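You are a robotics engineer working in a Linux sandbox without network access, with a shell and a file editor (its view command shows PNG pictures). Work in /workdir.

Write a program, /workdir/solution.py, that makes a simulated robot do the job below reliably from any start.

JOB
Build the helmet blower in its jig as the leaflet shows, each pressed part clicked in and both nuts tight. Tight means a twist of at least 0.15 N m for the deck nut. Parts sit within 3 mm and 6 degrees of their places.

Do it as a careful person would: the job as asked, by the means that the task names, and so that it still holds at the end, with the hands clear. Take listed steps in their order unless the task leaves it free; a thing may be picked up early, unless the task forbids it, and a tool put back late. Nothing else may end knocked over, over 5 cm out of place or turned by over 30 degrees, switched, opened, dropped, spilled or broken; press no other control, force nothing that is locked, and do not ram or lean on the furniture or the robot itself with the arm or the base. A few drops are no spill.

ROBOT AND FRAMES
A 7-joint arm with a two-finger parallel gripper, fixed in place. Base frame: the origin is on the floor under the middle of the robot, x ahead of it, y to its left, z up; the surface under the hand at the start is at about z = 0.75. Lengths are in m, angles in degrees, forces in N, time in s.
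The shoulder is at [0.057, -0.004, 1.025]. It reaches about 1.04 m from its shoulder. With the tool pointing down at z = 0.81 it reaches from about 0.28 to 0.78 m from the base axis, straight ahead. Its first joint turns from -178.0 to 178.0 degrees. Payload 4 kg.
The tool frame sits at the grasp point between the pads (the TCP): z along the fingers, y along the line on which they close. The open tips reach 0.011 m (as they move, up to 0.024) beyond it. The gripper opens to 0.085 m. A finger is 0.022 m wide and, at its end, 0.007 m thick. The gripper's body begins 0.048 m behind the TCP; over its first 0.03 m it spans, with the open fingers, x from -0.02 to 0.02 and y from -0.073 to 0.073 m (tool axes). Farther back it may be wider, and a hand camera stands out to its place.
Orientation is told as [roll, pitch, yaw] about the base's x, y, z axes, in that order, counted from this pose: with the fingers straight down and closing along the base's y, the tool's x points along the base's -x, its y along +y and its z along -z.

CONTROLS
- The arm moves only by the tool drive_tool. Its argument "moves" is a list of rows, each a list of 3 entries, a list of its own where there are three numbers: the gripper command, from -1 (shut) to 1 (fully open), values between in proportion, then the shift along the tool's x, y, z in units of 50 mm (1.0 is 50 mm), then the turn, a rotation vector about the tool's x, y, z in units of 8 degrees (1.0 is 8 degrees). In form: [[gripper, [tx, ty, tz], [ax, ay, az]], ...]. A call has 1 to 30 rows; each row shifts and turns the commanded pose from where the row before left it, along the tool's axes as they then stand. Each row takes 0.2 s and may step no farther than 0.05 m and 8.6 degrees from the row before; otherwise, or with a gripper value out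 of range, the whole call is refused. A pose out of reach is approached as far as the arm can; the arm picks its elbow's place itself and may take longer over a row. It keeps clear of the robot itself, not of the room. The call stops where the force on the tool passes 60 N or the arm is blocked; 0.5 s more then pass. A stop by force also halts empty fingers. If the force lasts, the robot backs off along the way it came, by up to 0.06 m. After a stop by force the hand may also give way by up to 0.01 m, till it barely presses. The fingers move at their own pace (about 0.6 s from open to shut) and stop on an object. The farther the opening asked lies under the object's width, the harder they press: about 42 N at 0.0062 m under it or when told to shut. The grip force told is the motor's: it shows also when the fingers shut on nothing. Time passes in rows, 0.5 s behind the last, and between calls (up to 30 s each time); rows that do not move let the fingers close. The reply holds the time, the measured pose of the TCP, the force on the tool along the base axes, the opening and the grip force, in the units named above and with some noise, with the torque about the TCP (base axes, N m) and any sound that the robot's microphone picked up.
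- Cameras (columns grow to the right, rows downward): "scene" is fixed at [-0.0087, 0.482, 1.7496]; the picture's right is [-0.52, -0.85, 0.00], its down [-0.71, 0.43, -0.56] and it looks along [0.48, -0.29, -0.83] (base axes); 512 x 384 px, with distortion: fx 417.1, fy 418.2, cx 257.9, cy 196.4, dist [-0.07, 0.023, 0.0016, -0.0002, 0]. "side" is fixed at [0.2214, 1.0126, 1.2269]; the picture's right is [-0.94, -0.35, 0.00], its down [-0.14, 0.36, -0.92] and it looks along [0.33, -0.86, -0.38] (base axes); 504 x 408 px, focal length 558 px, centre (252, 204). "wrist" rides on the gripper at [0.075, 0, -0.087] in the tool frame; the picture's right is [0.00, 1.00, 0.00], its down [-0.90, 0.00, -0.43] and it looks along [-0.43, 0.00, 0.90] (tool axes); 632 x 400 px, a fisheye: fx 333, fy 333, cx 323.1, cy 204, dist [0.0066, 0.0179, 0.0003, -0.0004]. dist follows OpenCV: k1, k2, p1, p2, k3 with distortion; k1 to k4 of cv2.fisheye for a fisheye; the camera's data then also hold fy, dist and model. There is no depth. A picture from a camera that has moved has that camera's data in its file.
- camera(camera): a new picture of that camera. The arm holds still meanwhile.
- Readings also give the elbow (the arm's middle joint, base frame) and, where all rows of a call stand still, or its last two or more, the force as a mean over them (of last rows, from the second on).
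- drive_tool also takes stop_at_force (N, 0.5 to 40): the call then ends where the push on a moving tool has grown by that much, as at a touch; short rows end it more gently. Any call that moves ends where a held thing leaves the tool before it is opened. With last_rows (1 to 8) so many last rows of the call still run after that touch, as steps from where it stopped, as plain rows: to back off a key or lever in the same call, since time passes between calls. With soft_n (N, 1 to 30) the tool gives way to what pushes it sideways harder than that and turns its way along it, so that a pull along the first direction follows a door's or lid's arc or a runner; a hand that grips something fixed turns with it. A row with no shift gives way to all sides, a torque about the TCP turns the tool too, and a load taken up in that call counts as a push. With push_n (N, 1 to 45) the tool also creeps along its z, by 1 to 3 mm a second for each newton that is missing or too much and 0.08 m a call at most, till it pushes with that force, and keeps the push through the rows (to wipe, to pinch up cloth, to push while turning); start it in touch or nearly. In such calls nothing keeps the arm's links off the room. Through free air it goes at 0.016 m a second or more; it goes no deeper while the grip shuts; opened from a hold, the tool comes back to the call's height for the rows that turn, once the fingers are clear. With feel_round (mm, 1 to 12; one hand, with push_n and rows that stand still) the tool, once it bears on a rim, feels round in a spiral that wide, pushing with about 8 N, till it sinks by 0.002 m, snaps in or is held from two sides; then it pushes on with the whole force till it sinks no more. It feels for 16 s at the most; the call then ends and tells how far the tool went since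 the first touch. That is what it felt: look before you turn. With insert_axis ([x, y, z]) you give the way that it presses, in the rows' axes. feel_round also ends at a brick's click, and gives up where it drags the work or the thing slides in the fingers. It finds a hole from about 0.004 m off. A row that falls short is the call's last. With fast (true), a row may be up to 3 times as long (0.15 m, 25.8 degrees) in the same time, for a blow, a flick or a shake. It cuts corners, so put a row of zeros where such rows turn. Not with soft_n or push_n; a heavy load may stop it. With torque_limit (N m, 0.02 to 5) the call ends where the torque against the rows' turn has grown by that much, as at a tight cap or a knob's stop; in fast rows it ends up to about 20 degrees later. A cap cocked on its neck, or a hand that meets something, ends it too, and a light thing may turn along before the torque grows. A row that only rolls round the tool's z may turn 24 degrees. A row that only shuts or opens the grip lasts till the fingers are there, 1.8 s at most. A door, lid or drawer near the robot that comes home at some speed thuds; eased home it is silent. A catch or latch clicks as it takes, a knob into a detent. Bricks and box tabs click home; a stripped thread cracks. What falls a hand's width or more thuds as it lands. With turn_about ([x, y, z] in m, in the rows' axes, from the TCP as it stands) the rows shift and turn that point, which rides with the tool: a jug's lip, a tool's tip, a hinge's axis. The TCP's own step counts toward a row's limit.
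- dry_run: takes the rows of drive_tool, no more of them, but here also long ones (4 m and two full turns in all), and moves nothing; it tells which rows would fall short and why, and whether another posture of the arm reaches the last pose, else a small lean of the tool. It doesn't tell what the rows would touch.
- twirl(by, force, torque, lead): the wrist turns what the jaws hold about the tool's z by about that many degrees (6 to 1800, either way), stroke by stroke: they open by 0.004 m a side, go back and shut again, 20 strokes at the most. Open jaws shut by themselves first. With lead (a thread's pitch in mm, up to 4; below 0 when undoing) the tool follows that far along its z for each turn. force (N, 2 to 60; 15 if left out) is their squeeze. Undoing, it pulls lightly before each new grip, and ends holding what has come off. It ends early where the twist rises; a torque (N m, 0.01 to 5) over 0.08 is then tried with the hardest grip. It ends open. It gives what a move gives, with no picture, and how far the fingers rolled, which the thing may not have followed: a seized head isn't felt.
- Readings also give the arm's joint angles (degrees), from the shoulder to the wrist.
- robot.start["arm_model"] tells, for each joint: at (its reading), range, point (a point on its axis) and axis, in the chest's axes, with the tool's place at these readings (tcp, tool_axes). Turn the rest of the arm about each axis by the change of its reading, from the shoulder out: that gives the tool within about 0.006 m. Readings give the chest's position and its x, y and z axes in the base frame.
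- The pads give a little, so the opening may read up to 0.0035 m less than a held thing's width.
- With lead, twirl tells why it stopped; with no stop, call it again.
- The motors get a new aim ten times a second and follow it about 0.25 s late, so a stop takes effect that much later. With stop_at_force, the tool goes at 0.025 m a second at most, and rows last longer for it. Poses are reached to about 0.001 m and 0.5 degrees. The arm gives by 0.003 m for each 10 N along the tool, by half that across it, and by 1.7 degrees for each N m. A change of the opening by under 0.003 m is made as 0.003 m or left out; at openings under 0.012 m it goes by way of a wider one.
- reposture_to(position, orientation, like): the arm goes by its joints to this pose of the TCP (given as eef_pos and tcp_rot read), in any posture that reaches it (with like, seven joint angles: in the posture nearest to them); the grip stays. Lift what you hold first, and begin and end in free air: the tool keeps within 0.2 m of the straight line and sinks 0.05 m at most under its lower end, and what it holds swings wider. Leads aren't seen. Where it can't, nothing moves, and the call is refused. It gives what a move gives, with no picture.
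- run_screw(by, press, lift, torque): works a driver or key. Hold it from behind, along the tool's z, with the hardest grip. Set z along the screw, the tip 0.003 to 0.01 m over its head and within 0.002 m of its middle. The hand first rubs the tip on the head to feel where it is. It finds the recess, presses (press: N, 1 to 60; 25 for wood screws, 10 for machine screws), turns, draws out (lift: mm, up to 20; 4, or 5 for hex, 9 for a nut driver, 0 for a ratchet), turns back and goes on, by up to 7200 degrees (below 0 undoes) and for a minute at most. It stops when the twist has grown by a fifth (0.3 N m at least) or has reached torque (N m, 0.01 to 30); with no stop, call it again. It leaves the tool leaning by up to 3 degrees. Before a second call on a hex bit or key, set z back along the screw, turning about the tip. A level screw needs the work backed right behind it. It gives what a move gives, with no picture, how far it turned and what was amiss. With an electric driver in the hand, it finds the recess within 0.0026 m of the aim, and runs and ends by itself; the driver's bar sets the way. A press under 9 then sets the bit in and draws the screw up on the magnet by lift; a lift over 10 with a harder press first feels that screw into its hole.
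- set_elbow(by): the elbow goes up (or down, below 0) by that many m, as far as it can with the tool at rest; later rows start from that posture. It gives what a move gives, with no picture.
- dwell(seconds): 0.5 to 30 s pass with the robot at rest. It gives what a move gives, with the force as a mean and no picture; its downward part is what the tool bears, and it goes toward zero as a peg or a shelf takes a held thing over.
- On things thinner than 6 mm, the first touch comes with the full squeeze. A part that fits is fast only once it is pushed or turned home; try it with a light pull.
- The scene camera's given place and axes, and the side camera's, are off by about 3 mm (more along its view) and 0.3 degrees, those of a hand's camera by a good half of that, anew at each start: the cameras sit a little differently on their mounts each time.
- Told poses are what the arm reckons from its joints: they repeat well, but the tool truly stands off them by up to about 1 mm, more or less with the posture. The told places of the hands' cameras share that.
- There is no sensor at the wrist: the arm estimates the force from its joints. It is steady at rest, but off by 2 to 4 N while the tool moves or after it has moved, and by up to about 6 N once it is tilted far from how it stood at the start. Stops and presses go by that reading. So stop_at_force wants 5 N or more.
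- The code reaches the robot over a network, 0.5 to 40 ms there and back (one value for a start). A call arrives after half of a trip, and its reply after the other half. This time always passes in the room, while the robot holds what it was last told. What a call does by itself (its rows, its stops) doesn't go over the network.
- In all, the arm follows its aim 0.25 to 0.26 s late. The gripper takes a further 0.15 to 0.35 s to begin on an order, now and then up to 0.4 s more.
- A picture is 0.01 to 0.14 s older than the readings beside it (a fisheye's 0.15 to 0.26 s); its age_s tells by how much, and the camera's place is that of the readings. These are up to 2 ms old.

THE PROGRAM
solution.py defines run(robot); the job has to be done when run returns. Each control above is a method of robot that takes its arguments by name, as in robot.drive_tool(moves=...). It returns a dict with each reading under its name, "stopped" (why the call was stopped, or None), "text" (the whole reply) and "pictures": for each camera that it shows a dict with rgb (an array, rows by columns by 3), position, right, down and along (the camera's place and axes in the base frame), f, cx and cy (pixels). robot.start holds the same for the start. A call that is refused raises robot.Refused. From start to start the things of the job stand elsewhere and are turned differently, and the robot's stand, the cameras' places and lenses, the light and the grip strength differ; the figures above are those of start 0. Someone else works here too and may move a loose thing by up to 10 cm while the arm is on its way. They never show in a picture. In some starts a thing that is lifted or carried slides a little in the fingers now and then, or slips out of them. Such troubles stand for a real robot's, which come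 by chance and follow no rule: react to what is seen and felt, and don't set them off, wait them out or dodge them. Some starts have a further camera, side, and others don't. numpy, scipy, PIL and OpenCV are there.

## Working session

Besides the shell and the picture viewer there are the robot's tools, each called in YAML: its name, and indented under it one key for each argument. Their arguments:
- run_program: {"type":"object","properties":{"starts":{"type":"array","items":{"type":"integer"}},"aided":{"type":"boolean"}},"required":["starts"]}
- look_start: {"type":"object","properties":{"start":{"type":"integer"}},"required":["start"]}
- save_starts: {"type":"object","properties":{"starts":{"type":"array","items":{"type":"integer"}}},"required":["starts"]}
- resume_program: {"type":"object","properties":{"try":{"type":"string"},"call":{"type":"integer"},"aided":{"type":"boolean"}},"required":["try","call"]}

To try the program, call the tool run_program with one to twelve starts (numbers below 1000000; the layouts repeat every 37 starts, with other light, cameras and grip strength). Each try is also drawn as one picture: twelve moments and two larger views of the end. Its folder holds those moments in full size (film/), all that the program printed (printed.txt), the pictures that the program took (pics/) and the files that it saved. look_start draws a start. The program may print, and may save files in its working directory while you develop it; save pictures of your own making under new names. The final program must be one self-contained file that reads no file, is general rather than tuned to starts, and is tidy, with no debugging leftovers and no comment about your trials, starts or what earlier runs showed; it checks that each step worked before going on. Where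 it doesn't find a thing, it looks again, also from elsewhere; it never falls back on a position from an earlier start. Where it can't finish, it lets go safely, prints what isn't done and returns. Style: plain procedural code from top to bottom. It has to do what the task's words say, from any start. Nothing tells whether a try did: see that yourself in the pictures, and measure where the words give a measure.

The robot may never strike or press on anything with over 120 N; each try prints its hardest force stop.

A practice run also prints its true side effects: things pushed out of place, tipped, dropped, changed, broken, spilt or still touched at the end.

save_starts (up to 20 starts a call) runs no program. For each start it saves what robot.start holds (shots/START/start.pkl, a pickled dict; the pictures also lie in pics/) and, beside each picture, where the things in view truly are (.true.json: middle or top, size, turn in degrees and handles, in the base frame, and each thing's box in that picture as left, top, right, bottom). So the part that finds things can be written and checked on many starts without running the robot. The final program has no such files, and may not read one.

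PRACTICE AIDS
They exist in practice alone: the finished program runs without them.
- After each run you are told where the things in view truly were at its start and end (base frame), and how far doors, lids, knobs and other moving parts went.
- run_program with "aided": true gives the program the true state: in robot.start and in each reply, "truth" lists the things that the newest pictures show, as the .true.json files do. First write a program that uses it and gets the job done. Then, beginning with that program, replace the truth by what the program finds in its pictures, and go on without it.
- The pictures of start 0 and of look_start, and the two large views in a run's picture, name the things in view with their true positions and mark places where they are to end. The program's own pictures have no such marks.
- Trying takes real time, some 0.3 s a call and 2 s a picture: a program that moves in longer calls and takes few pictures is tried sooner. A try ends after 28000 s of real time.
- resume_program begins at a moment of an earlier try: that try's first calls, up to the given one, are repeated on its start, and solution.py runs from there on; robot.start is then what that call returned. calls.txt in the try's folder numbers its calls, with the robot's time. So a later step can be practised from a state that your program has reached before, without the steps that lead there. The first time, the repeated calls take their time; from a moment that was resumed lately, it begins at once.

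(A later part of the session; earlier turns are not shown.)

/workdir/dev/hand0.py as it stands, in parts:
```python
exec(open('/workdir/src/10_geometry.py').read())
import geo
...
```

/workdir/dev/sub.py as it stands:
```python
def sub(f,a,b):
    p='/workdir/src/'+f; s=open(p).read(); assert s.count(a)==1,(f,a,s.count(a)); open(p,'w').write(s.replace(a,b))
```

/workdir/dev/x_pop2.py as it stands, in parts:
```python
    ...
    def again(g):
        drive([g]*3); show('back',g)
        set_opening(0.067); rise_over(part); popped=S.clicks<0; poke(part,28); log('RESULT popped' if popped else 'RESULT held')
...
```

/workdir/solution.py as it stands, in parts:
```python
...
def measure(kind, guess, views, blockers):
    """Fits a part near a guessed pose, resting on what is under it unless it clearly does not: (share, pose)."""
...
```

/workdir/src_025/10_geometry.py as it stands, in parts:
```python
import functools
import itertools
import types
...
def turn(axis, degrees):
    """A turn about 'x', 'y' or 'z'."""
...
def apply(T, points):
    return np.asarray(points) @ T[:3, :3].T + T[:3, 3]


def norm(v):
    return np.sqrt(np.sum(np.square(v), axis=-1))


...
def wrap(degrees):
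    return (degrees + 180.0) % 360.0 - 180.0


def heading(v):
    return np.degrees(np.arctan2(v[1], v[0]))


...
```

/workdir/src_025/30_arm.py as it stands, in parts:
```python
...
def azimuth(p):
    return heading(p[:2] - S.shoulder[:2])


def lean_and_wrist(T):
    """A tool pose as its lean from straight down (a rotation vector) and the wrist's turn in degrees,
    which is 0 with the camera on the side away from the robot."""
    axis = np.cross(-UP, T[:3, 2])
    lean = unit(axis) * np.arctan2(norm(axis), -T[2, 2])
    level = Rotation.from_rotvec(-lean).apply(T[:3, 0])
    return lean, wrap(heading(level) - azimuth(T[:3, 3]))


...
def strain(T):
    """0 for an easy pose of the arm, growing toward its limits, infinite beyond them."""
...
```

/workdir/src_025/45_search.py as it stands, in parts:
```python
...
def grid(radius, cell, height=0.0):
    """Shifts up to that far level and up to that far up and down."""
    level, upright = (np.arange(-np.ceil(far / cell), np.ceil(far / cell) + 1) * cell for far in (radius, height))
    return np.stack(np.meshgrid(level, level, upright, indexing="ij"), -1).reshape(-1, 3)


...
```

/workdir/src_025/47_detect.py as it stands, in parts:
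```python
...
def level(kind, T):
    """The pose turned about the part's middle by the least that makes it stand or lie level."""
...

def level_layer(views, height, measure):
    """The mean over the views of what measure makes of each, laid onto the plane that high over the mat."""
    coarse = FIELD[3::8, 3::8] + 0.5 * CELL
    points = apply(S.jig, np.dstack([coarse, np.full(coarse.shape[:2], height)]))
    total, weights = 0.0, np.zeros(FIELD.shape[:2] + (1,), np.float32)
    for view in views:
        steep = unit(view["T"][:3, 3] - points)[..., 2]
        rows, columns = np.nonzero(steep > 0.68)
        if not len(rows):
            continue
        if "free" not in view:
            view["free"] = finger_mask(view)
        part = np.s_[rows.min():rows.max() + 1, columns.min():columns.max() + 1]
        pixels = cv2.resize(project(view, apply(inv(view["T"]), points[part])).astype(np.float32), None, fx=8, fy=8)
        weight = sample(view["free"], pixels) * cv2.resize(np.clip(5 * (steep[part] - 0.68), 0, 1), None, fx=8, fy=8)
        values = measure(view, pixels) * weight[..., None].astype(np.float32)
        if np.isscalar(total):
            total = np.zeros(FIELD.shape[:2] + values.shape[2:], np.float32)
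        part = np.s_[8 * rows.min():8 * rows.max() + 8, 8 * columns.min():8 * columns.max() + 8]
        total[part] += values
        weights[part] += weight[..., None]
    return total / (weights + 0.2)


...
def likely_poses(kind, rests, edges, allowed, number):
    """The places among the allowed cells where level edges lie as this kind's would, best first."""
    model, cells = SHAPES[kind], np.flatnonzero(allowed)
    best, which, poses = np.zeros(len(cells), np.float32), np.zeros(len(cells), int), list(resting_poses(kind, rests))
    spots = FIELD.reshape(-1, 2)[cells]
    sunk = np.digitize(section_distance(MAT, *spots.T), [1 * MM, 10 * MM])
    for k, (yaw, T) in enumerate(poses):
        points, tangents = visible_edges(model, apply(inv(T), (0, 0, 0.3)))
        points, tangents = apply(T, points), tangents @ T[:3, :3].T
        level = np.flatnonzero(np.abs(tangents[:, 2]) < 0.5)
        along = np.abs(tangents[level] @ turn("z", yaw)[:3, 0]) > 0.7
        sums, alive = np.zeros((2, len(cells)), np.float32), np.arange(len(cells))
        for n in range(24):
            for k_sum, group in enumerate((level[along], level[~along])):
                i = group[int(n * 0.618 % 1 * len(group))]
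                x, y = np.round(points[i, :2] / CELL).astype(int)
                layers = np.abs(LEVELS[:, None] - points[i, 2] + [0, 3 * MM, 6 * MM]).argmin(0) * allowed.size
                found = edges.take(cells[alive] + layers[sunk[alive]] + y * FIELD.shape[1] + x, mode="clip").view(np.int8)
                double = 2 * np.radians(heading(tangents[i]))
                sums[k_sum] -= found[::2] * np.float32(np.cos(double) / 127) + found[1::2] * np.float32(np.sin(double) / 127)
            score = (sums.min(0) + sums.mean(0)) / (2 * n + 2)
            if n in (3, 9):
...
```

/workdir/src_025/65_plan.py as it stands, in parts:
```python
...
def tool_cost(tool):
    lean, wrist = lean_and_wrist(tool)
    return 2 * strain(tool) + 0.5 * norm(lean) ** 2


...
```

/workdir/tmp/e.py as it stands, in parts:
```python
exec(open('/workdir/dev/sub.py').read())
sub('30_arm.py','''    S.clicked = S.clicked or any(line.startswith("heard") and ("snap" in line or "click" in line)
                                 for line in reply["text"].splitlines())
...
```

```bash
cd /workdir && cat src/75_fit.py src/90_job.py
```

```text
# ---------------------------------------------------------------- fitting parts

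CLICKS_IN = ("motor", "fan", "timer", "cutout", "wheel", "duct", "guard", "prop")
CATCH = 0.0013  # how high the guard rides on the duct's catch before it clicks
# The opening with which the fingertips bear on each kind's top, and that top's height (mm).
TOPS = {"motor": (12, 28), "fan": (0, 21.5), "filter": (0, 47.7), "timer": (13, 39.8), "cutout": (0, 27.7), "deck": (43, 59),
        "nut": (0, 12), "wheel": (0, 13.7), "heater": (29, 30), "duct": (47, 90), "guard": (0, 34.5), "prop": (0, 85.2)}
NUT = 0.022


def on_trial(part):
    """The duct looks the same both ways up and clicks in for good either way, but only its top has a catch for the guard.
    Once it has lain on its side, it and the guard are first set in lightly, to feel for that catch."""
    return part.kind in ("duct", "guard") and named("duct").has_lain and not named("duct").way_known


def is_to_click(part):
    return part.kind in CLICKS_IN and not on_trial(part)


def line_up(part):
    """Brings the held part just over its seat, by a close look at what takes it. Returns the seated tool pose."""
    host, P = named(part.host), S.plan.P
    if feel_toward(raised(tool_for(P), part.depth + 0.006), 8, 0.005):
        move(raised(S.aim, 0.004))
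    drive([S.aim] * 2)
    check_hold()
    blockers = blockers_near(P[:3, 3], [host.name]) + [(S.tool @ S.hold, SHAPES[part.kind]["solids"])]
    model, view = SHAPES[host.kind], look()
    T, share = fit(model, host.T, [view], leeway((1, 1, 0.1), (0.01, 0.01, 0.2)), blockers, (3, 2, 1.5, 1.5))
    log("host", round(share, 2), small(inv(host.T) @ T), round(share_in_sight(model, host.T, view, blockers), 2))  #D
    if share < 0.15 and share_in_sight(model, host.T, view, blockers) > 0.25:
        raise Trouble("the " + host.name + " is not seen where it was")
    goal = tool_for(T @ inv(host.T) @ P if share > 0.25 else P)
    move(raised(goal, over(goal)), settle=1)
    return goal


def enter(part, attempt):
    """Lowers the held part into its seat and pushes it in as hard as the grip safely bears.
    Returns how far over the seat it is at the first touch and at the end."""
    goal = line_up(part)
    log("lined", small(inv(raised(goal, over(goal))) @ S.tool), against_truth(part, S.tool @ S.hold))  #D
    feel_toward(raised(goal, 0.002 if part.kind == "nut" else -0.002), 6)
    log("entered", round(over(goal) / MM, 1), "of", part.depth / MM, small(inv(goal) @ S.tool), S.reply["ft_force"], S.clicks, against_truth(part, S.tool @ S.hold))  #D
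    first = over(goal)
    if first > part.depth - 0.0015:
        push_down(8)
        push_down(0)
        log("leaned", round(over(goal) / MM, 1), S.reply["ft_force"], S.clicks)  #D
    if over(goal) > part.depth - 0.0015:
        drive([S.aim] * 2, push_n=8, feel_round=2.5 + attempt, insert_axis=(-S.tool[2, :3]).tolist())
        log("felt", round(over(goal) / MM, 1), small(inv(goal) @ S.tool), S.reply["text"].split("\n")[-2:], S.clicks, against_truth(part, S.tool @ S.hold))  #D
    before = np.inf
    while part.kind != "nut" and S.clicks < 1 and -0.002 < over(goal) < before - 0.001:
        before = over(goal)
        push_down(17 if is_to_click(part) else 8)
        log("pressed", 0, round(over(goal) / MM, 1), small(inv(goal) @ S.tool), S.reply["ft_force"], S.clicks, against_truth(part, S.tool @ S.hold))  #D
    push_down(0)
    check_hold()
    return first, over(goal)


def insert(part):
    """Puts the held part into its seat and lets go of it there. Returns how far over the seat it is."""
    travel(raised(tool_for(S.plan.P), part.approach))
    S.clicks = min(S.clicks, 0)
    for attempt in range(3):
        first, height = enter(part, attempt)
        only_slid = part.kind != "nut" and first > part.depth - 0.0015 and 0.0015 < first - height < 0.6 * part.depth
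        if S.clicks > 0 or height < part.depth - 0.0017 and not only_slid:
            part.seated, part.home = True, S.plan.P
            let_go()
            part.T = raised(part.T, part.home[2, 3] - part.T[2, 3])
            return height
        move(raised(S.aim, 0.008), step=0.004)
        if only_slid:
            break
    raise Trouble("the " + part.name + " does not go in")


def poke(part, force):
    """Presses on a seated part's top with the fingertips. Returns how far the part then stands over its seat."""
    opening, top = np.array(TOPS[part.kind]) * MM
    set_opening(opening)
    spot, bodies = part.T[:3, 3] + (top + fingertip(opening)) * UP, surroundings([part.name])
    points, now = hand_points(round(opening / MM)), lean_and_wrist(S.aim)[1]
    tools = [tool_at(spot, wrist) for wrist in sorted(range(-130, 131, 10), key=lambda wrist: abs(wrist - now))]
    goal = max(tools, key=lambda T: gap(apply(T, points), bodies, 0.006))
    travel(raised(goal, SHAPES[part.kind]["skin"][:, 2].max() - top + part.depth + 0.004))
    feel_toward(raised(goal, -GIVE * force - 0.008), force, 0.002 if force > 6 else 0.0015)
    log("touched", round(over(goal) / MM, 1), S.reply["ft_force"])  #D
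    push_down(7)
    height = over(goal)
    log("poked", force, round(height / MM, 1), small(inv(goal) @ S.tool), S.reply["ft_force"], bool(S.reply["stopped"]), S.clicks, heard(), against_truth(part, part.T))  #D
    rise_over(part)
    return height


def turn_over_later(part):
    part.T, part.way_known = turned_over(part.kind, part.T), True
    part.seated = part.parked = False


def judge_duct(guard, height):
    """Ends the trial: the duct is the right way up if the guard rides on its catch. The guard comes off again."""
    duct = named("duct")
    duct.fixed = guard.seated = guard.parked = False
    duct.way_known = True
    if height < CATCH / 2:
        turn_over_later(duct)
    log("JUDGED", "upright" if duct.seated else "inverted", round(height / MM, 2), against_truth(duct, duct.T))  #D


def press_home(part):
    """Presses a seated part till it clicks, if it is to, and feels whether it sits as low as it should."""
    for force in (28, 40) if is_to_click(part) else (6,):
        height = poke(part, force)
        if S.clicks > 0:
            return
    if abs(height) > 0.003:
        part.seated, part.askew = False, True
        raise Trouble("the " + part.name + " does not sit right")
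    if part.kind == "cutout" and part.turnovers < 2:
        part.turnovers += 1
        turn_over_later(part)
        raise Trouble("the cutout is taken to be upside down, as there was no click")
    if on_trial(part):
        part.T = raised(part.T, height)
        if part.kind == "guard":
            judge_duct(part, height)


def grip_nut(part, wrist, squeeze):
    """Takes a new grip on a nut on its stud, from that turn of the wrist."""
    set_opening(NUT + 0.006)
    roll(lean_and_wrist(S.aim)[1] - wrist)
    tips = max(0.0055, 0.009 - 0.0006 * part.strokes)
    if not move(tool_at(part.T[:3, 3] + (tips + fingertip(NUT)) * UP, wrist), step=0.008, settle=1):
        raise Trouble("the hand can not get round the " + part.name)
    set_opening(NUT - squeeze)
    log("shut", part.strokes, round(S.width / MM, 1), S.reply["grip_force"], S.reply["ft_force"], against_truth(part, part.T))  #D
    gone, in_the_way = S.width < NUT - 0.003, S.width > NUT + 0.003
    if gone or in_the_way:
        set_opening(NUT + 0.006)
        if gone or part.strokes == 0:
            part.seated, part.askew, part.strokes = False, True, 0
        raise Trouble("the " + part.name + " is not between the fingers as it should be")


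def withstands_twist():
    """Turns the gripped nut on a little. It is tight if its corners force the fingers apart instead of following them:
    that takes about 0.012 N m for each newton of the grip."""
    if S.reply["grip_force"] < 25:
        set_opening(NUT - 0.010)
    narrowest = S.width
    for _ in range(6):
        roll(12)
        narrowest = min(narrowest, S.width)
        log("twist", round(S.width / MM, 2), S.reply["grip_force"], S.reply["wrist_torque"][2], heard())  #D
        if S.width > narrowest + 0.0008:
            return True
    return False


def screw_down(part):
    """Runs a nut that rests on its stud down, stroke by stroke, till it is tight and lies on the deck."""
    set_opening(NUT + 0.006)
    travel(tool_at(part.T[:3, 3] + (0.03 + fingertip(NUT)) * UP, 119))
    tight = False
    while not tight and part.strokes < 18:
        grip_nut(part, 119, 0.0035)
        drive([raised(S.aim, -0.001)])
        roll(238)
        part.strokes += 1
        if part.strokes >= 10:
            grip_nut(part, -40, 0.0055)
            tight = withstands_twist()
    set_opening(NUT + 0.006)
    rise_over(part)
    if not tight or abs(poke(part, 6)) > 0.003:
        raise Stuck("the " + part.name + " does not come tight on the deck")


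# ---------------------------------------------------------------- the job

def list_parts():
    """The leaflet's steps: each part, the part that takes it, its seat there and how deep it goes in (mm)."""
    steps = [("motor", "motor", "base", (0, 0, FLOOR), 8), ("fan", "fan", "base", (0, 0, 35), 11)]
    steps += [(side + " filter", "filter", "base", (*at, FLOOR), 12) for side, at in zip(("right", "left"), SLOTS)]
    steps += [("timer", "timer", "base", (*TIMER_AT, FLOOR), 8), ("cutout", "cutout", "base", (*CUTOUT_AT, FLOOR), 8),
              ("deck", "deck", "base", (0, 0, RIM), 14)]
    steps += [(side + " nut", "nut", "deck", (*at, 44), 8.3) for side, at in zip(("right", "left"), STUDS)]
    steps += [("timer wheel", "wheel", "deck", (*TIMER_AT, 45), 10), ("heater ring", "heater", "deck", (0, 0, 44), 15),
              ("duct", "duct", "deck", (0, 0, 44), 15), ("guard", "guard", "duct", (0, 0, 82.3), 7.7)]
    steps += [("prop " + str(k + 1), "prop", "deck", (*at, 44), 9) for k, at in enumerate(CORNERS)]
    for name, kind, host, seat, depth in steps:
        part = new_part(name, kind)
        part.host, part.seat, part.depth = host, shift(*np.array(seat) * MM), depth * MM
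        part.approach = {"deck": 65, "duct": 42}.get(kind, depth + 15) * MM


def find_jig():
    """Finds the jig roughly from the fixed camera and then with the wrist camera. Returns the views of the bench."""
    picture = S.robot.start["pictures"]["scene"]
    for aside in (0.4, -0.5, 0.0):
        _, S.jig = guess_jig(make_view(picture))
        unwind(apply(S.jig, (-0.25, 0, 0)))
        views = survey(WHOLE_BENCH)
        jig = find_base(views)
        if jig is not None:
            S.jig = jig
            return views
        unwind(np.array([0.1, aside, 0.0]))
        picture = S.robot.camera(camera="scene")["pictures"]["scene"]
    raise Stuck("the jig can not be found")


def look_round():
    """Finds the jig and the parts."""
    views = find_jig()
    base = new_part("base", "base", S.jig, fixed=True)
    close = circle_round(0.012, 0.225)
    base.T = S.jig = calibrate_camera(close, S.jig)
    for view in views:
        view["T"] = view["told"] @ S.mount
    S.earlier = [bare(view) for view in views + close]
    del close
    find_parts(views)
    if any(part.T is None for part in S.parts):
        find_parts(views + survey(WHOLE_BENCH_AGAIN, (-60, -120, -90)))
    log("not found", [p.name for p in S.parts if p.T is None])  #D


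def take_nearest(part):
    """Of the loose parts of one kind, lets the one nearest to the robot stand for this step."""
    alike = [other for other in loose_parts() if other.kind == part.kind]
    if alike:
        other = min(alike, key=lambda item: norm(item.T[:2, 3] - S.shoulder[:2]))
        for key in ("T", "parked", "last_seen", "missed", "faint", "askew"):
            vars(part)[key], vars(other)[key] = vars(other)[key], vars(part)[key]


def make_room(part):
    """Moves away one of the loose parts that stand nearest to this one, or else pushes it into the open."""
    skin = apply(part.T, SHAPES[part.kind]["skin"])
    near = [(gap(skin, [(other.T, SHAPES[other.kind])], 0.08), other) for other in loose_parts() if other is not part]
    for far, other in sorted(near, key=lambda item: item[0]):
        if far < 0.08 and not other.parked:
            locate(other)
            plan = next_move(other, to_seat=False)
            log("plan neighbour", other.name, describe(plan))  #D
            if plan:
                pick_up(other, plan)
                put_down()
                return
    way = plan_push(part)
    log("plan push", way and (brief(way[0]), brief(way[1])))  #D
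    if way is None:
        raise Stuck("the " + part.name + " can not be gripped where it is")
    push(part, *way)


def transfer(part):
    """Takes a loose part to its seat, or a step toward that. Returns whether it is known to be home."""
    locate(part)
    for other in missed_parts():
        locate(other)
    plan = next_move(part, to_seat=named(part.host).fixed)
    log("plan", part.name, describe(plan))  #D
    if plan is None:
        make_room(part)
        return False
    pick_up(part, plan)
    if plan.leads_to != "seat":
        put_down()
        return False
    height = insert(part)
    return S.clicks > 0 if part.kind in CLICKS_IN else part.kind != "nut" and abs(height) < 0.0015


def fit_part(part):
    """Brings a part home, or puts it aside if the part that takes it is not yet home."""
    take_nearest(part)
    hand_is_free = True
    for _ in range(20):
        try:
            if not hand_is_free:
                free_the_hand()
                hand_is_free = True
            if not part.seated:
                part.fixed = transfer(part)
            if part.seated and not part.fixed:
                (screw_down if part.kind == "nut" else press_home)(part)
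                part.fixed = part.seated
        except Trouble as trouble:
            print("Trying again:", trouble)
            log("TROUBLE", trouble, S.reply["stopped"])  #D
            hand_is_free = False
        if part.fixed:
            part.T = part.T if on_trial(part) else part.home
            part.clicked, S.clicks = S.clicks > 0, 0
        if part.fixed or part.parked and not named(part.host).fixed:
            return
    raise Stuck("the " + part.name + " could not be fitted")


def parts_to_fit():
    return [part for part in S.parts if not part.fixed]


def build():
    while parts_to_fit():
        part = parts_to_fit()[0]
        checkpoint(part)  #D
        fit_part(part)
        if part.kind == "deck":
            remember_the_deck()


def leave():
    """Sets down what the hand may still hold and takes it clear."""
    for _ in range(3):
        try:
            free_the_hand()
            break
        except Trouble as trouble:
            print("Trying again:", trouble)
    move(within_reach(raised(S.aim, 0.05)))


def run(robot):
    begin(robot)
    list_parts()
    try:
        look_round()
        build()
    except (Stuck, Trouble) as reason:
        print("Stopped:", reason)
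        log("STUCK", reason)  #D
    leave()
    not_done = [part.name + " (seated, but no click heard)" * part.fixed for part in S.parts
                if not part.fixed or part.kind in CLICKS_IN and not part.clicked]
    print("Not done: " + ", ".join(not_done) if not_done else "The blower is built.")
    log("FINISHED", [p.name for p in S.parts if not p.fixed])  #D
```

```bash
cd /workdir && cat > /tmp/tidy.py <<'EOF'
exec(open('dev/sub.py').read())
sub('30_arm.py', '''    level = Rotation.from_rotvec(-lean).apply(T[:3, 0])
    return lean, wrap(heading(level) - azimuth(T[:3, 3]))''', '''    camera_side = Rotation.from_rotvec(-lean).apply(T[:3, 0])
    return lean, wrap(heading(camera_side) - azimuth(T[:3, 3]))''')
sub('45_search.py', '''    level, upright = (np.arange(-np.ceil(far / cell), np.ceil(far / cell) + 1) * cell for far in (radius, height))
    return np.stack(np.meshgrid(level, level, upright, indexing="ij"), -1).reshape(-1, 3)''', '''    across, upright = (np.arange(-np.ceil(far / cell), np.ceil(far / cell) + 1) * cell for far in (radius, height))
    return np.stack(np.meshgrid(across, across, upright, indexing="ij"), -1).reshape(-1, 3)''')
sub('47_detect.py', '''def level_layer(views, height, measure):
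    """The mean over the views of what measure makes of each, laid onto the plane that high over the mat."""''', '''def level_layer(views, height, feature):
    """The mean over the views of a feature of each, laid onto the plane that high over the mat."""''')
sub('47_detect.py', 'values = measure(view, pixels) * weight', 'values = feature(view, pixels) * weight')
sub('47_detect.py', '''        level = np.flatnonzero(np.abs(tangents[:, 2]) < 0.5)
        along = np.abs(tangents[level] @ turn("z", yaw)[:3, 0]) > 0.7''', '''        lying = np.flatnonzero(np.abs(tangents[:, 2]) < 0.5)
        along = np.abs(tangents[lying] @ turn("z", yaw)[:3, 0]) > 0.7''')
sub('47_detect.py', 'enumerate((level[along], level[~along]))', 'enumerate((lying[along], lying[~along]))')
sub('65_plan.py', '''    lean, wrist = lean_and_wrist(tool)
    return 2 * strain(tool) + 0.5 * norm(lean) ** 2''', '''    return 2 * strain(tool) + 0.5 * norm(lean_and_wrist(tool)[0]) ** 2''')
sub('10_geometry.py', 'import functools\n', '''"""Builds the helmet blower in its jig.

The jig and the parts are found by fitting edge models to the wrist camera's pictures. In the leaflet's order each part is
measured from close by, stood up if it lies, set into its seat and pressed till it clicks or screwed down till it is tight.
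A part that slips or is moved is looked for again.
"""
import functools
''')
EOF
python3 /tmp/tidy.py && python3 dev/build.py final && python3 dev/unused.py; grep -n "#D\|log(\|debug\|trace(\|checkpoint\|truth" solution.py; cp -r src src_026; cp solution.py solution_026.py; awk '{ if (length($0)>135) print FILENAME": "FNR }' solution.py
```

```text
2157 lines
unused top ['run']
attrs stored not loaded []
long lines []
['log']
703:    grey = cv2.GaussianBlur(np.log(view["image"].mean(2) + 10), (0, 0), 0.7)
```

run_program:
  starts: [266,269,270,273,274,275,276,277,279,280,288,294]

```text
start 266: the program ran to its end; ended at 1550 s after 839 calls; force stops 0; side effects: none; picture: runs/026_start266/film.png
truly, at the start (base frame, m): air filter middle [0.387, -0.479, 0.78], turned -135.0 degrees; air filter middle [0.355, -0.511, 0.78], turned -135.0 degrees; blower deck middle [0.605, -0.204, 0.785], turned -135.0 degrees; heater ring middle [0.306, -0.541, 0.771], turned 75.0 degrees; fan motor middle [0.301, -0.411, 0.771], turned -53.0 degrees; fan middle [0.272, -0.478, 0.767], turned -135.0 degrees; thermal cutout middle [0.352, -0.431, 0.763], turned -110.0 degrees; timer middle [0.089, -0.62, 0.765], turned 108.0 degrees; deck nut middle [0.697, 0.02, 0.756], turned -31.0 degrees; deck nut middle [0.383, -0.163, 0.756], turned 176.0 degrees; air duct middle [0.204, -0.549, 0.784], turned -11.0 degrees; nozzle guard middle [0.208, -0.697, 0.774], turned 135.0 degrees; timer wheel middle [0.148, -0.646, 0.763], turned 3.0 degrees; liner prop middle [0.697, -0.124, 0.798], turned -135.0 degrees; liner prop middle [0.732, -0.159, 0.798], turned -135.0 degrees; liner prop middle [0.735, -0.085, 0.798], turned -135.0 degrees
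truly, at the end (base frame, m): air filter middle [0.404, -0.406, 0.784], turned -135.0 degrees; air filter middle [0.505, -0.306, 0.784], turned 45.0 degrees; blower deck middle [0.454, -0.355, 0.803], turned -136.0 degrees; heater ring middle [0.454, -0.355, 0.833], turned 90.0 degrees; fan motor middle [0.454, -0.356, 0.781], turned -151.0 degrees; fan middle [0.454, -0.356, 0.802], turned -120.0 degrees; thermal cutout middle [0.444, -0.303, 0.774], turned -136.0 degrees; timer middle [0.402, -0.345, 0.794], turned -135.0 degrees; deck nut middle [0.491, -0.319, 0.824], turned 10.0 degrees; deck nut middle [0.417, -0.392, 0.824], turned 94.0 degrees; air duct middle [0.454, -0.355, 0.863], turned 9.0 degrees; nozzle guard middle [0.454, -0.355, 0.918], turned 135.0 degrees; timer wheel middle [0.402, -0.345, 0.826], turned 32.0 degrees; liner prop middle [0.437, -0.437, 0.861], turned -167.0 degrees; liner prop middle [0.371, -0.37, 0.861], turned -166.0 degrees; liner prop middle [0.537, -0.339, 0.861], turned -166.0 degrees
Trying again: the cutout is taken to be upside down, as there was no click
The blower is built.

start 269: the program ran to its end; ended at 1997 s after 1052 calls; force stops 0; side effects: none; picture: runs/026_start269/film.png
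truly, at the start (base frame, m): air filter middle [0.423, -0.623, 0.756], turned -27.0 degrees; air filter middle [0.284, -0.652, 0.78], turned -135.0 degrees; blower deck middle [0.534, -0.346, 0.785], turned -135.0 degrees; heater ring middle [0.274, -0.699, 0.771], turned 50.0 degrees; fan motor middle [0.253, -0.564, 0.777], turned -135.0 degrees; fan middle [0.201, -0.619, 0.767], turned -135.0 degrees; thermal cutout middle [0.162, -0.706, 0.763], turned -31.0 degrees; timer middle [0.03, -0.719, 0.766], turned -150.0 degrees; deck nut middle [0.47, -0.277, 0.756], turned -164.0 degrees; deck nut middle [0.6, -0.211, 0.762], turned 104.0 degrees; air duct middle [0.221, -0.733, 0.784], turned 40.0 degrees; nozzle guard middle [0.136, -0.769, 0.774], turned -50.0 degrees; timer wheel middle [0.115, -0.698, 0.763], turned -54.0 degrees; liner prop middle [0.626, -0.265, 0.798], turned -135.0 degrees; liner prop middle [0.661, -0.3, 0.798], turned -135.0 degrees; liner prop middle [0.665, -0.226, 0.798], turned -135.0 degrees
truly, at the end (base frame, m): air filter middle [0.434, -0.446, 0.784], turned -135.0 degrees; air filter middle [0.333, -0.547, 0.784], turned -135.0 degrees; blower deck middle [0.384, -0.495, 0.803], turned -135.0 degrees; fan motor middle [0.384, -0.496, 0.781], turned -160.0 degrees; fan middle [0.384, -0.497, 0.802], turned -119.0 degrees; thermal cutout middle [0.374, -0.444, 0.774], turned 45.0 degrees; timer middle [0.331, -0.486, 0.794], turned 45.0 degrees; deck nut middle [0.347, -0.533, 0.824], turned 151.0 degrees; deck nut middle [0.421, -0.46, 0.824], turned 36.0 degrees; air duct middle [0.384, -0.495, 0.863], turned -119.0 degrees; nozzle guard middle [0.384, -0.495, 0.918], turned -39.0 degrees; timer wheel middle [0.332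, -0.486, 0.826], turned 13.0 degrees; liner prop middle [0.626, -0.265, 0.798], turned -135.0 degrees; liner prop middle [0.661, -0.3, 0.798], turned -135.0 degrees; liner prop middle [0.665, -0.226, 0.798], turned -135.0 degrees; liner prop middle [0.7, -0.261, 0.798], turned -135.0 degrees
Trying again: the motor is no longer where it was
Trying again: the timer is no longer where it was
Trying again: the timer does not go in
Trying again: the arm did not get where it was sent
Trying again: the cutout is no longer where it was
Trying again: the right nut is no longer where it was
Trying again: the timer wheel is no longer where it was
Stopped: the prop 1 can not be found
Not done: prop 1, prop 2, prop 3, prop 4

start 270: the program ran to its end; ended at 1340 s after 748 calls; force stops 0; side effects: none; picture: runs/026_start270/film.png
truly, at the start (base frame, m): air filter middle [0.544, -0.197, 0.78], turned 88.0 degrees; air filter middle [0.562, -0.26, 0.78], turned -90.0 degrees; blower deck middle [0.522, 0.133, 0.785], turned -90.0 degrees; heater ring middle [0.562, -0.32, 0.771], turned -90.0 degrees; fan motor middle [0.481, -0.209, 0.771], turned 7.0 degrees; fan middle [0.48, -0.296, 0.767], turned -90.0 degrees; thermal cutout middle [0.477, -0.365, 0.77], turned -90.0 degrees; timer middle [0.461, -0.463, 0.766], turned 25.0 degrees; deck nut middle [0.427, 0.255, 0.756], turned 179.0 degrees; deck nut middle [0.471, 0.357, 0.762], turned 14.0 degrees; air duct middle [0.534, -0.389, 0.784], turned 173.0 degrees; nozzle guard middle [0.521, -0.478, 0.774], turned -179.0 degrees; timer wheel middle [0.462, -0.515, 0.763], turned -123.0 degrees; liner prop middle [0.53, 0.255, 0.798], turned -90.0 degrees; liner prop middle [0.58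, 0.255, 0.798], turned -90.0 degrees; liner prop middle [0.53, 0.31, 0.798], turned -90.0 degrees
truly, at the end (base frame, m): air filter middle [0.522, -0.152, 0.784], turned 90.0 degrees; air filter middle [0.523, -0.01, 0.784], turned -90.0 degrees; blower deck middle [0.522, -0.081, 0.803], turned -90.0 degrees; heater ring middle [0.521, -0.08, 0.833], turned -15.0 degrees; fan motor middle [0.522, -0.081, 0.781], turned -179.0 degrees; fan middle [0.523, -0.081, 0.802], turned -75.0 degrees; thermal cutout middle [0.479, -0.05, 0.774], turned -91.0 degrees; timer middle [0.478, -0.11, 0.794], turned 89.0 degrees; deck nut middle [0.522, -0.133, 0.824], turned 117.0 degrees; deck nut middle [0.523, -0.029, 0.824], turned -64.0 degrees; air duct middle [0.522, -0.081, 0.863], turned 89.0 degrees; nozzle guard middle [0.522, -0.081, 0.918], turned -150.0 degrees; timer wheel middle [0.478, -0.11, 0.826], turned -79.0 degrees; liner prop middle [0.568, -0.151, 0.861], turned -136.0 degrees; liner prop middle [0.474, -0.15, 0.861], turned -136.0 degrees; liner prop middle [0.569, -0.011, 0.861], turned -122.0 degrees
Trying again: the duct is not seen where it was
The blower is built.

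start 273: the program ran to its end; ended at 1240 s after 681 calls; force stops 0; side effects: none; picture: runs/026_start273/film.png
truly, at the start (base frame, m): air filter middle [0.562, -0.065, 0.78], turned -90.0 degrees; air filter middle [0.562, -0.11, 0.78], turned -90.0 degrees; blower deck middle [0.522, 0.283, 0.785], turned -90.0 degrees; heater ring middle [0.562, -0.17, 0.771], turned -90.0 degrees; fan motor middle [0.477, -0.07, 0.777], turned -90.0 degrees; fan middle [0.459, -0.126, 0.767], turned -179.0 degrees; thermal cutout middle [0.456, -0.23, 0.763], turned 116.0 degrees; timer middle [0.492, -0.35, 0.766], turned -173.0 degrees; deck nut middle [0.451, 0.521, 0.759], turned -60.0 degrees; deck nut middle [0.427, 0.351, 0.756], turned 162.0 degrees; air duct middle [0.562, -0.25, 0.801], turned -90.0 degrees; nozzle guard middle [0.562, -0.335, 0.774], turned -90.0 degrees; timer wheel middle [0.444, -0.318, 0.763], turned 138.0 degrees; liner prop middle [0.53, 0.405, 0.798], turned -90.0 degrees; liner prop middle [0.58, 0.405, 0.798], turned -90.0 degrees; liner prop middle [0.53, 0.46, 0.798], turned -90.0 degrees
truly, at the end (base frame, m): air filter middle [0.522, -0.002, 0.784], turned 90.0 degrees; air filter middle [0.523, 0.141, 0.784], turned 90.0 degrees; blower deck middle [0.522, 0.07, 0.803], turned -90.0 degrees; heater ring middle [0.521, 0.069, 0.833], turned -30.0 degrees; fan motor middle [0.522, 0.07, 0.781], turned -91.0 degrees; fan middle [0.522, 0.069, 0.802], turned -149.0 degrees; thermal cutout middle [0.478, 0.1, 0.774], turned 90.0 degrees; timer middle [0.478, 0.04, 0.794], turned -90.0 degrees; deck nut middle [0.523, 0.122, 0.824], turned -126.0 degrees; deck nut middle [0.522, 0.018, 0.824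], turned -171.0 degrees; air duct middle [0.522, 0.07, 0.863], turned -45.0 degrees; nozzle guard middle [0.522, 0.07, 0.918], turned -44.0 degrees; timer wheel middle [0.478, 0.04, 0.826], turned 168.0 degrees; liner prop middle [0.568, 0.0, 0.861], turned -136.0 degrees; liner prop middle [0.474, 0.001, 0.861], turned -136.0 degrees; liner prop middle [0.569, 0.14, 0.861], turned -119.0 degrees
The blower is built.

start 274: the program ran to its end; ended at 1608 s after 868 calls; force stops 0; side effects: none; picture: runs/026_start274/film.png
truly, at the start (base frame, m): air filter middle [0.352, -0.514, 0.78], turned -135.0 degrees; air filter middle [0.32, -0.546, 0.78], turned -135.0 degrees; blower deck middle [0.496, -0.186, 0.785], turned -79.0 degrees; heater ring middle [0.267, -0.589, 0.771], turned 42.0 degrees; fan motor middle [0.288, -0.457, 0.777], turned -135.0 degrees; fan middle [0.237, -0.513, 0.767], turned -135.0 degrees; thermal cutout middle [0.186, -0.546, 0.763], turned -7.0 degrees; timer middle [0.146, -0.599, 0.79], turned -135.0 degrees; deck nut middle [0.691, -0.025, 0.756], turned -81.0 degrees; deck nut middle [0.752, -0.106, 0.762], turned -62.0 degrees; air duct middle [0.207, -0.638, 0.784], turned 134.0 degrees; nozzle guard middle [0.097, -0.698, 0.773], turned -47.0 degrees; timer wheel middle [0.098, -0.614, 0.763], turned -104.0 degrees; liner prop middle [0.661, -0.159, 0.798], turned -135.0 degrees; liner prop middle [0.697, -0.194, 0.798], turned -135.0 degrees; liner prop middle [0.7, -0.12, 0.798], turned -135.0 degrees
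truly, at the end (base frame, m): air filter middle [0.369, -0.44, 0.784], turned -135.0 degrees; air filter middle [0.47, -0.34, 0.784], turned 45.0 degrees; blower deck middle [0.42, -0.39, 0.803], turned -135.0 degrees; heater ring middle [0.42, -0.39, 0.833], turned 118.0 degrees; fan motor middle [0.419, -0.39, 0.781], turned -150.0 degrees; fan middle [0.419, -0.391, 0.802], turned -105.0 degrees; thermal cutout middle [0.41, -0.338, 0.774], turned 45.0 degrees; timer middle [0.367, -0.38, 0.794], turned -134.0 degrees; deck nut middle [0.383, -0.427, 0.824], turned 126.0 degrees; deck nut middle [0.456, -0.354, 0.824], turned -83.0 degrees; air duct middle [0.42, -0.39, 0.863], turned 157.0 degrees; nozzle guard middle [0.42, -0.39, 0.918], turned 16.0 degrees; timer wheel middle [0.367, -0.38, 0.826], turned -71.0 degrees; liner prop middle [0.403, -0.472, 0.861], turned 179.0 degrees; liner prop middle [0.337, -0.406, 0.861], turned 180.0 degrees; liner prop middle [0.502, -0.374, 0.861], turned -165.0 degrees
Trying again: the deck does not go in
Trying again: the deck does not go in
The blower is built.

start 275: the program ran to its end; ended at 1095 s after 623 calls; force stops 0; side effects: none; picture: runs/026_start275/film.png
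truly, at the start (base frame, m): air filter middle [0.562, -0.065, 0.78], turned -90.0 degrees; air filter middle [0.562, -0.11, 0.78], turned -90.0 degrees; blower deck middle [0.503, 0.286, 0.785], turned -26.0 degrees; heater ring middle [0.591, -0.174, 0.771], turned -93.0 degrees; fan motor middle [0.477, -0.07, 0.777], turned -90.0 degrees; fan middle [0.48, -0.146, 0.767], turned -90.0 degrees; thermal cutout middle [0.477, -0.215, 0.77], turned -90.0 degrees; timer middle [0.477, -0.27, 0.79], turned -90.0 degrees; deck nut middle [0.469, 0.521, 0.756], turned -140.0 degrees; deck nut middle [0.585, 0.518, 0.759], turned -66.0 degrees; air duct middle [0.562, -0.25, 0.801], turned -90.0 degrees; nozzle guard middle [0.562, -0.335, 0.774], turned -90.0 degrees; timer wheel middle [0.463, -0.347, 0.763], turned -138.0 degrees; liner prop middle [0.53, 0.405, 0.798], turned -90.0 degrees; liner prop middle [0.58, 0.405, 0.798], turned -90.0 degrees; liner prop middle [0.53, 0.46, 0.798], turned -90.0 degrees
truly, at the end (base frame, m): air filter middle [0.522, -0.002, 0.784], turned -90.0 degrees; air filter middle [0.522, 0.14, 0.784], turned 90.0 degrees; blower deck middle [0.521, 0.07, 0.803], turned -91.0 degrees; heater ring middle [0.522, 0.071, 0.833], turned -93.0 degrees; fan motor middle [0.522, 0.07, 0.781], turned -46.0 degrees; fan middle [0.522, 0.069, 0.802], turned -61.0 degrees; thermal cutout middle [0.478, 0.1, 0.774], turned -90.0 degrees; timer middle [0.478, 0.04, 0.794], turned -90.0 degrees; deck nut middle [0.521, 0.018, 0.824], turned 165.0 degrees; deck nut middle [0.522, 0.122, 0.824], turned -96.0 degrees; air duct middle [0.521, 0.07, 0.863], turned -46.0 degrees; nozzle guard middle [0.521, 0.07, 0.918], turned -45.0 degrees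; timer wheel middle [0.478, 0.04, 0.826], turned -94.0 degrees; liner prop middle [0.568, 0.0, 0.861], turned -135.0 degrees; liner prop middle [0.474, 0.001, 0.861], turned -135.0 degrees; liner prop middle [0.569, 0.14, 0.861], turned -120.0 degrees
The blower is built.

start 276: the program ran to its end; ended at 1398 s after 744 calls; force stops 0; side effects: none; picture: runs/026_start276/film.png
truly, at the start (base frame, m): air filter middle [0.316, -0.62, 0.78], turned -135.0 degrees; air filter middle [0.284, -0.652, 0.78], turned -135.0 degrees; blower deck middle [0.511, -0.361, 0.785], turned 137.0 degrees; heater ring middle [0.242, -0.694, 0.771], turned -135.0 degrees; fan motor middle [0.253, -0.564, 0.777], turned -135.0 degrees; fan middle [0.21, -0.608, 0.767], turned 117.0 degrees; thermal cutout middle [0.171, -0.649, 0.763], turned 137.0 degrees; timer middle [0.034, -0.733, 0.767], turned -11.0 degrees; deck nut middle [0.599, -0.149, 0.759], turned 147.0 degrees; deck nut middle [0.668, -0.169, 0.762], turned 50.0 degrees; air duct middle [0.185, -0.751, 0.801], turned -135.0 degrees; nozzle guard middle [0.125, -0.811, 0.774], turned -135.0 degrees; timer wheel middle [0.131, -0.711, 0.763], turned -75.0 degrees; liner prop middle [0.626, -0.265, 0.798], turned -135.0 degrees; liner prop middle [0.661, -0.3, 0.798], turned -135.0 degrees; liner prop middle [0.665, -0.226, 0.798], turned -135.0 degrees
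truly, at the end (base frame, m): air filter middle [0.333, -0.548, 0.784], turned -135.0 degrees; air filter middle [0.434, -0.447, 0.784], turned -135.0 degrees; blower deck middle [0.384, -0.496, 0.803], turned -135.0 degrees; heater ring middle [0.382, -0.496, 0.833], turned -105.0 degrees; fan motor middle [0.384, -0.497, 0.781], turned -134.0 degrees; fan middle [0.383, -0.497, 0.802], turned 130.0 degrees; thermal cutout middle [0.374, -0.445, 0.774], turned 44.0 degrees; timer middle [0.331, -0.487, 0.794], turned -135.0 degrees; deck nut middle [0.347, -0.534, 0.824], turned 100.0 degrees; deck nut middle [0.42, -0.46, 0.824], turned -8.0 degrees; air duct middle [0.384, -0.496, 0.863], turned -120.0 degrees; nozzle guard middle [0.384, -0.496, 0.918], turned -105.0 degrees; timer wheel middle [0.331, -0.487, 0.826], turned -45.0 degrees; liner prop middle [0.367, -0.579, 0.861], turned -165.0 degrees; liner prop middle [0.301, -0.512, 0.861], turned -163.0 degrees; liner prop middle [0.466, -0.48, 0.861], turned -167.0 degrees
The blower is built.

start 277: the program ran to its end; ended at 1588 s after 877 calls; force stops 0; side effects: none; picture: runs/026_start277/film.png
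truly, at the start (base frame, m): air filter middle [0.562, -0.215, 0.78], turned -90.0 degrees; air filter middle [0.562, -0.26, 0.78], turned -90.0 degrees; blower deck middle [0.445, 0.135, 0.785], turned -11.0 degrees; heater ring middle [0.562, -0.32, 0.771], turned -90.0 degrees; fan motor middle [0.477, -0.22, 0.777], turned -90.0 degrees; fan middle [0.459, -0.297, 0.767], turned 175.0 degrees; thermal cutout middle [0.496, -0.357, 0.763], turned -138.0 degrees; timer middle [0.423, -0.523, 0.762], turned -40.0 degrees; deck nut middle [0.486, 0.276, 0.762], turned 8.0 degrees; deck nut middle [0.442, 0.293, 0.762], turned 113.0 degrees; air duct middle [0.562, -0.4, 0.801], turned -90.0 degrees; nozzle guard middle [0.551, -0.53, 0.773], turned 34.0 degrees; timer wheel middle [0.481, -0.503, 0.763], turned 126.0 degrees; liner prop middle [0.53, 0.255, 0.798], turned -90.0 degrees; liner prop middle [0.58, 0.255, 0.798], turned -90.0 degrees; liner prop middle [0.53, 0.31, 0.798], turned -90.0 degrees
truly, at the end (base frame, m): air filter middle [0.522, -0.152, 0.784], turned -90.0 degrees; air filter middle [0.522, -0.01, 0.784], turned -90.0 degrees; blower deck middle [0.521, -0.08, 0.803], turned -91.0 degrees; heater ring middle [0.522, -0.08, 0.833], turned -40.0 degrees; fan motor middle [0.522, -0.081, 0.781], turned -118.0 degrees; fan middle [0.522, -0.081, 0.802], turned -163.0 degrees; thermal cutout middle [0.478, -0.05, 0.774], turned -91.0 degrees; timer middle [0.478, -0.11, 0.794], turned 90.0 degrees; deck nut middle [0.522, -0.029, 0.824], turned -79.0 degrees; deck nut middle [0.522, -0.133, 0.824], turned 12.0 degrees; air duct middle [0.521, -0.08, 0.863], turned -61.0 degrees; nozzle guard middle [0.521, -0.08, 0.918], turned 90.0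 degrees; timer wheel middle [0.478, -0.11, 0.826], turned 166.0 degrees; liner prop middle [0.568, -0.151, 0.861], turned -136.0 degrees; liner prop middle [0.474, -0.15, 0.861], turned -135.0 degrees; liner prop middle [0.569, -0.011, 0.861], turned -121.0 degrees
Trying again: the motor is no longer where it was
Trying again: the motor is no longer where it was
Trying again: the motor is no longer where it was
Trying again: the cutout slipped out of the fingers
Trying again: the arm did not get where it was sent
Trying again: the deck did not come up
Trying again: the arm did not get where it was sent
Trying again: the arm did not get where it was sent
The blower is built.

start 279: the program ran to its end; ended at 1383 s after 740 calls; force stops 0; side effects: none; picture: runs/026_start279/film.png
truly, at the start (base frame, m): air filter middle [0.562, -0.065, 0.78], turned -90.0 degrees; air filter middle [0.562, -0.11, 0.78], turned -90.0 degrees; blower deck middle [0.522, 0.283, 0.785], turned -90.0 degrees; heater ring middle [0.585, -0.172, 0.771], turned -54.0 degrees; fan motor middle [0.49, -0.048, 0.771], turned 75.0 degrees; fan middle [0.464, -0.151, 0.767], turned -75.0 degrees; thermal cutout middle [0.477, -0.215, 0.77], turned -90.0 degrees; timer middle [0.436, -0.051, 0.766], turned -71.0 degrees; deck nut middle [0.564, 0.507, 0.762], turned -87.0 degrees; deck nut middle [0.451, 0.443, 0.762], turned 35.0 degrees; air duct middle [0.562, -0.25, 0.801], turned -90.0 degrees; nozzle guard middle [0.548, -0.342, 0.774], turned -137.0 degrees; timer wheel middle [0.47, -0.286, 0.763], turned 146.0 degrees; liner prop middle [0.53, 0.405, 0.798], turned -90.0 degrees; liner prop middle [0.58, 0.405, 0.798], turned -90.0 degrees;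 liner prop middle [0.53, 0.46, 0.798], turned -90.0 degrees
truly, at the end (base frame, m): air filter middle [0.522, -0.001, 0.784], turned -91.0 degrees; air filter middle [0.523, 0.142, 0.784], turned 89.0 degrees; blower deck middle [0.521, 0.07, 0.803], turned -91.0 degrees; heater ring middle [0.522, 0.07, 0.833], turned 21.0 degrees; fan motor middle [0.522, 0.07, 0.781], turned 102.0 degrees; fan middle [0.523, 0.07, 0.802], turned -45.0 degrees; thermal cutout middle [0.478, 0.101, 0.774], turned -91.0 degrees; timer middle [0.478, 0.041, 0.794], turned -90.0 degrees; deck nut middle [0.523, 0.122, 0.824], turned -119.0 degrees; deck nut middle [0.522, 0.018, 0.824], turned 12.0 degrees; air duct middle [0.521, 0.07, 0.863], turned -45.0 degrees; nozzle guard middle [0.521, 0.07, 0.918], turned -90.0 degrees; timer wheel middle [0.478, 0.041, 0.826], turned 176.0 degrees; liner prop middle [0.568, 0.0, 0.861], turned -136.0 degrees; liner prop middle [0.474, 0.001, 0.861], turned -112.0 degrees; liner prop middle [0.569, 0.14, 0.861], turned -120.0 degrees
Trying again: the right nut does not go in
The blower is built.

start 280: the program ran to its end; ended at 1529 s after 840 calls; force stops 0; side effects: none; picture: runs/026_start280/film.png
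truly, at the start (base frame, m): air filter middle [0.281, -0.585, 0.78], turned -135.0 degrees; air filter middle [0.249, -0.617, 0.78], turned -135.0 degrees; blower deck middle [0.473, -0.212, 0.785], turned 44.0 degrees; heater ring middle [0.207, -0.659, 0.771], turned -135.0 degrees; fan motor middle [0.224, -0.505, 0.771], turned -149.0 degrees; fan middle [0.156, -0.583, 0.767], turned 145.0 degrees; thermal cutout middle [0.096, -0.653, 0.763], turned -21.0 degrees; timer middle [0.07, -0.616, 0.766], turned -109.0 degrees; deck nut middle [0.504, -0.438, 0.756], turned 123.0 degrees; deck nut middle [0.613, -0.108, 0.762], turned 59.0 degrees; air duct middle [0.15, -0.716, 0.801], turned -135.0 degrees; nozzle guard middle [0.077, -0.804, 0.774], turned -72.0 degrees; timer wheel middle [0.019, -0.721, 0.763], turned -54.0 degrees; liner prop middle [0.59, -0.23, 0.798], turned -135.0 degrees; liner prop middle [0.626, -0.265, 0.798], turned -135.0 degrees; liner prop middle [0.629, -0.191, 0.798], turned -135.0 degrees
truly, at the end (base frame, m): air filter middle [0.297, -0.512, 0.784], turned -135.0 degrees; air filter middle [0.398, -0.412, 0.784], turned -135.0 degrees; blower deck middle [0.348, -0.461, 0.803], turned -135.0 degrees; heater ring middle [0.348, -0.46, 0.833], turned -105.0 degrees; fan motor middle [0.348, -0.462, 0.781], turned 90.0 degrees; fan middle [0.347, -0.462, 0.802], turned 167.0 degrees; thermal cutout middle [0.338, -0.409, 0.774], turned 44.0 degrees; timer middle [0.296, -0.452, 0.794], turned -136.0 degrees; deck nut middle [0.385, -0.425, 0.824], turned 51.0 degrees; deck nut middle [0.311, -0.498, 0.824], turned -30.0 degrees; air duct middle [0.348, -0.461, 0.863], turned -105.0 degrees; nozzle guard middle [0.348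, -0.461, 0.918], turned -44.0 degrees; timer wheel middle [0.296, -0.452, 0.826], turned -9.0 degrees; liner prop middle [0.331, -0.543, 0.861], turned -162.0 degrees; liner prop middle [0.265, -0.476, 0.861], turned -163.0 degrees; liner prop middle [0.431, -0.445, 0.861], turned -165.0 degrees
Trying again: the timer does not go in
Trying again: the cutout is taken to be upside down, as there was no click
The blower is built.

start 288: the program ran to its end; ended at 1842 s after 990 calls; force stops 0; side effects: none; picture: runs/026_start288/film.png
truly, at the start (base frame, m): air filter middle [0.214, -0.708, 0.78], turned -134.0 degrees; air filter middle [0.284, -0.652, 0.78], turned -135.0 degrees; blower deck middle [0.463, -0.278, 0.785], turned 100.0 degrees; heater ring middle [0.235, -0.663, 0.771], turned 129.0 degrees; fan motor middle [0.489, -0.557, 0.765], turned -120.0 degrees; fan middle [0.236, -0.565, 0.767], turned -62.0 degrees; thermal cutout middle [0.193, -0.631, 0.763], turned -141.0 degrees; timer middle [0.098, -0.683, 0.766], turned -141.0 degrees; deck nut middle [0.566, -0.381, 0.762], turned 16.0 degrees; deck nut middle [0.52, -0.45, 0.762], turned -1.0 degrees; air duct middle [0.173, -0.749, 0.784], turned 60.0 degrees; nozzle guard middle [0.057, -0.812, 0.772], turned -25.0 degrees; timer wheel middle [0.047, -0.698, 0.757], turned -166.0 degrees; liner prop middle [0.626, -0.265, 0.798], turned -135.0 degrees; liner prop middle [0.661, -0.3, 0.798], turned -135.0 degrees; liner prop middle [0.665, -0.226, 0.798], turned -135.0 degrees
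truly, at the end (base frame, m): air filter middle [0.434, -0.447, 0.784], turned -135.0 degrees; air filter middle [0.333, -0.548, 0.784], turned -135.0 degrees; blower deck middle [0.383, -0.496, 0.803], turned -135.0 degrees; heater ring middle [0.384, -0.496, 0.833], turned 140.0 degrees; fan motor middle [0.383, -0.497, 0.781], turned -162.0 degrees; fan middle [0.384, -0.498, 0.802], turned -53.0 degrees; thermal cutout middle [0.374, -0.445, 0.774], turned 45.0 degrees; timer middle [0.331, -0.487, 0.794], turned -135.0 degrees; deck nut middle [0.347, -0.534, 0.824], turned -32.0 degrees; deck nut middle [0.42, -0.46, 0.824], turned -76.0 degrees; air duct middle [0.383, -0.496, 0.863], turned -80.0 degrees; nozzle guard middle [0.383, -0.496, 0.918], turned 0.0 degrees; timer wheel middle [0.331, -0.487, 0.826], turned -165.0 degrees; liner prop middle [0.367, -0.579, 0.861], turned -164.0 degrees; liner prop middle [0.301, -0.512, 0.861], turned -164.0 degrees; liner prop middle [0.466, -0.48, 0.861], turned -165.0 degrees
Trying again: the cutout is taken to be upside down, as there was no click
Trying again: the heater ring does not go in
The blower is built.

start 294: the program ran to its end; ended at 1507 s after 816 calls; force stops 0; side effects: none; picture: runs/026_start294/film.png
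truly, at the start (base frame, m): air filter middle [0.477, -0.199, 0.78], turned 91.0 degrees; air filter middle [0.562, -0.21, 0.78], turned -90.0 degrees; blower deck middle [0.498, 0.17, 0.785], turned 25.0 degrees; heater ring middle [0.562, -0.27, 0.771], turned -90.0 degrees; fan motor middle [0.484, -0.145, 0.771], turned -4.0 degrees; fan middle [0.48, -0.246, 0.767], turned -90.0 degrees; thermal cutout middle [0.475, -0.358, 0.763], turned 8.0 degrees; timer middle [0.532, -0.405, 0.766], turned 177.0 degrees; deck nut middle [0.429, 0.025, 0.759], turned 173.0 degrees; deck nut middle [0.566, 0.423, 0.756], turned -59.0 degrees; air duct middle [0.562, -0.35, 0.801], turned -90.0 degrees; nozzle guard middle [0.56, -0.477, 0.773], turned 71.0 degrees; timer wheel middle [0.434, -0.474, 0.761], turned 174.0 degrees; liner prop middle [0.53, 0.305, 0.798], turned -90.0 degrees; liner prop middle [0.58, 0.305, 0.798], turned -90.0 degrees; liner prop middle [0.53, 0.36, 0.798], turned -90.0 degrees
truly, at the end (base frame, m): air filter middle [0.522, -0.102, 0.784], turned 90.0 degrees; air filter middle [0.523, 0.04, 0.784], turned 90.0 degrees; blower deck middle [0.521, -0.03, 0.803], turned -90.0 degrees; heater ring middle [0.521, -0.03, 0.833], turned -45.0 degrees; fan motor middle [0.522, -0.03, 0.781], turned 119.0 degrees; fan middle [0.522, -0.031, 0.802], turned -60.0 degrees; thermal cutout middle [0.478, 0.0, 0.774], turned 90.0 degrees; timer middle [0.478, -0.06, 0.794], turned -91.0 degrees; deck nut middle [0.522, -0.082, 0.824], turned 144.0 degrees; deck nut middle [0.523, 0.022, 0.824], turned -94.0 degrees; air duct middle [0.521, -0.03, 0.863], turned -60.0 degrees; nozzle guard middle [0.521, -0.03, 0.918], turned 167.0 degrees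; timer wheel middle [0.478, -0.06, 0.826], turned -64.0 degrees; liner prop middle [0.568, -0.101, 0.861], turned -136.0 degrees; liner prop middle [0.474, -0.1, 0.861], turned -137.0 degrees; liner prop middle [0.569, 0.039, 0.861], turned -135.0 degrees
Trying again: the arm did not get where it was sent
Trying again: the arm did not get where it was sent
The blower is built.
```

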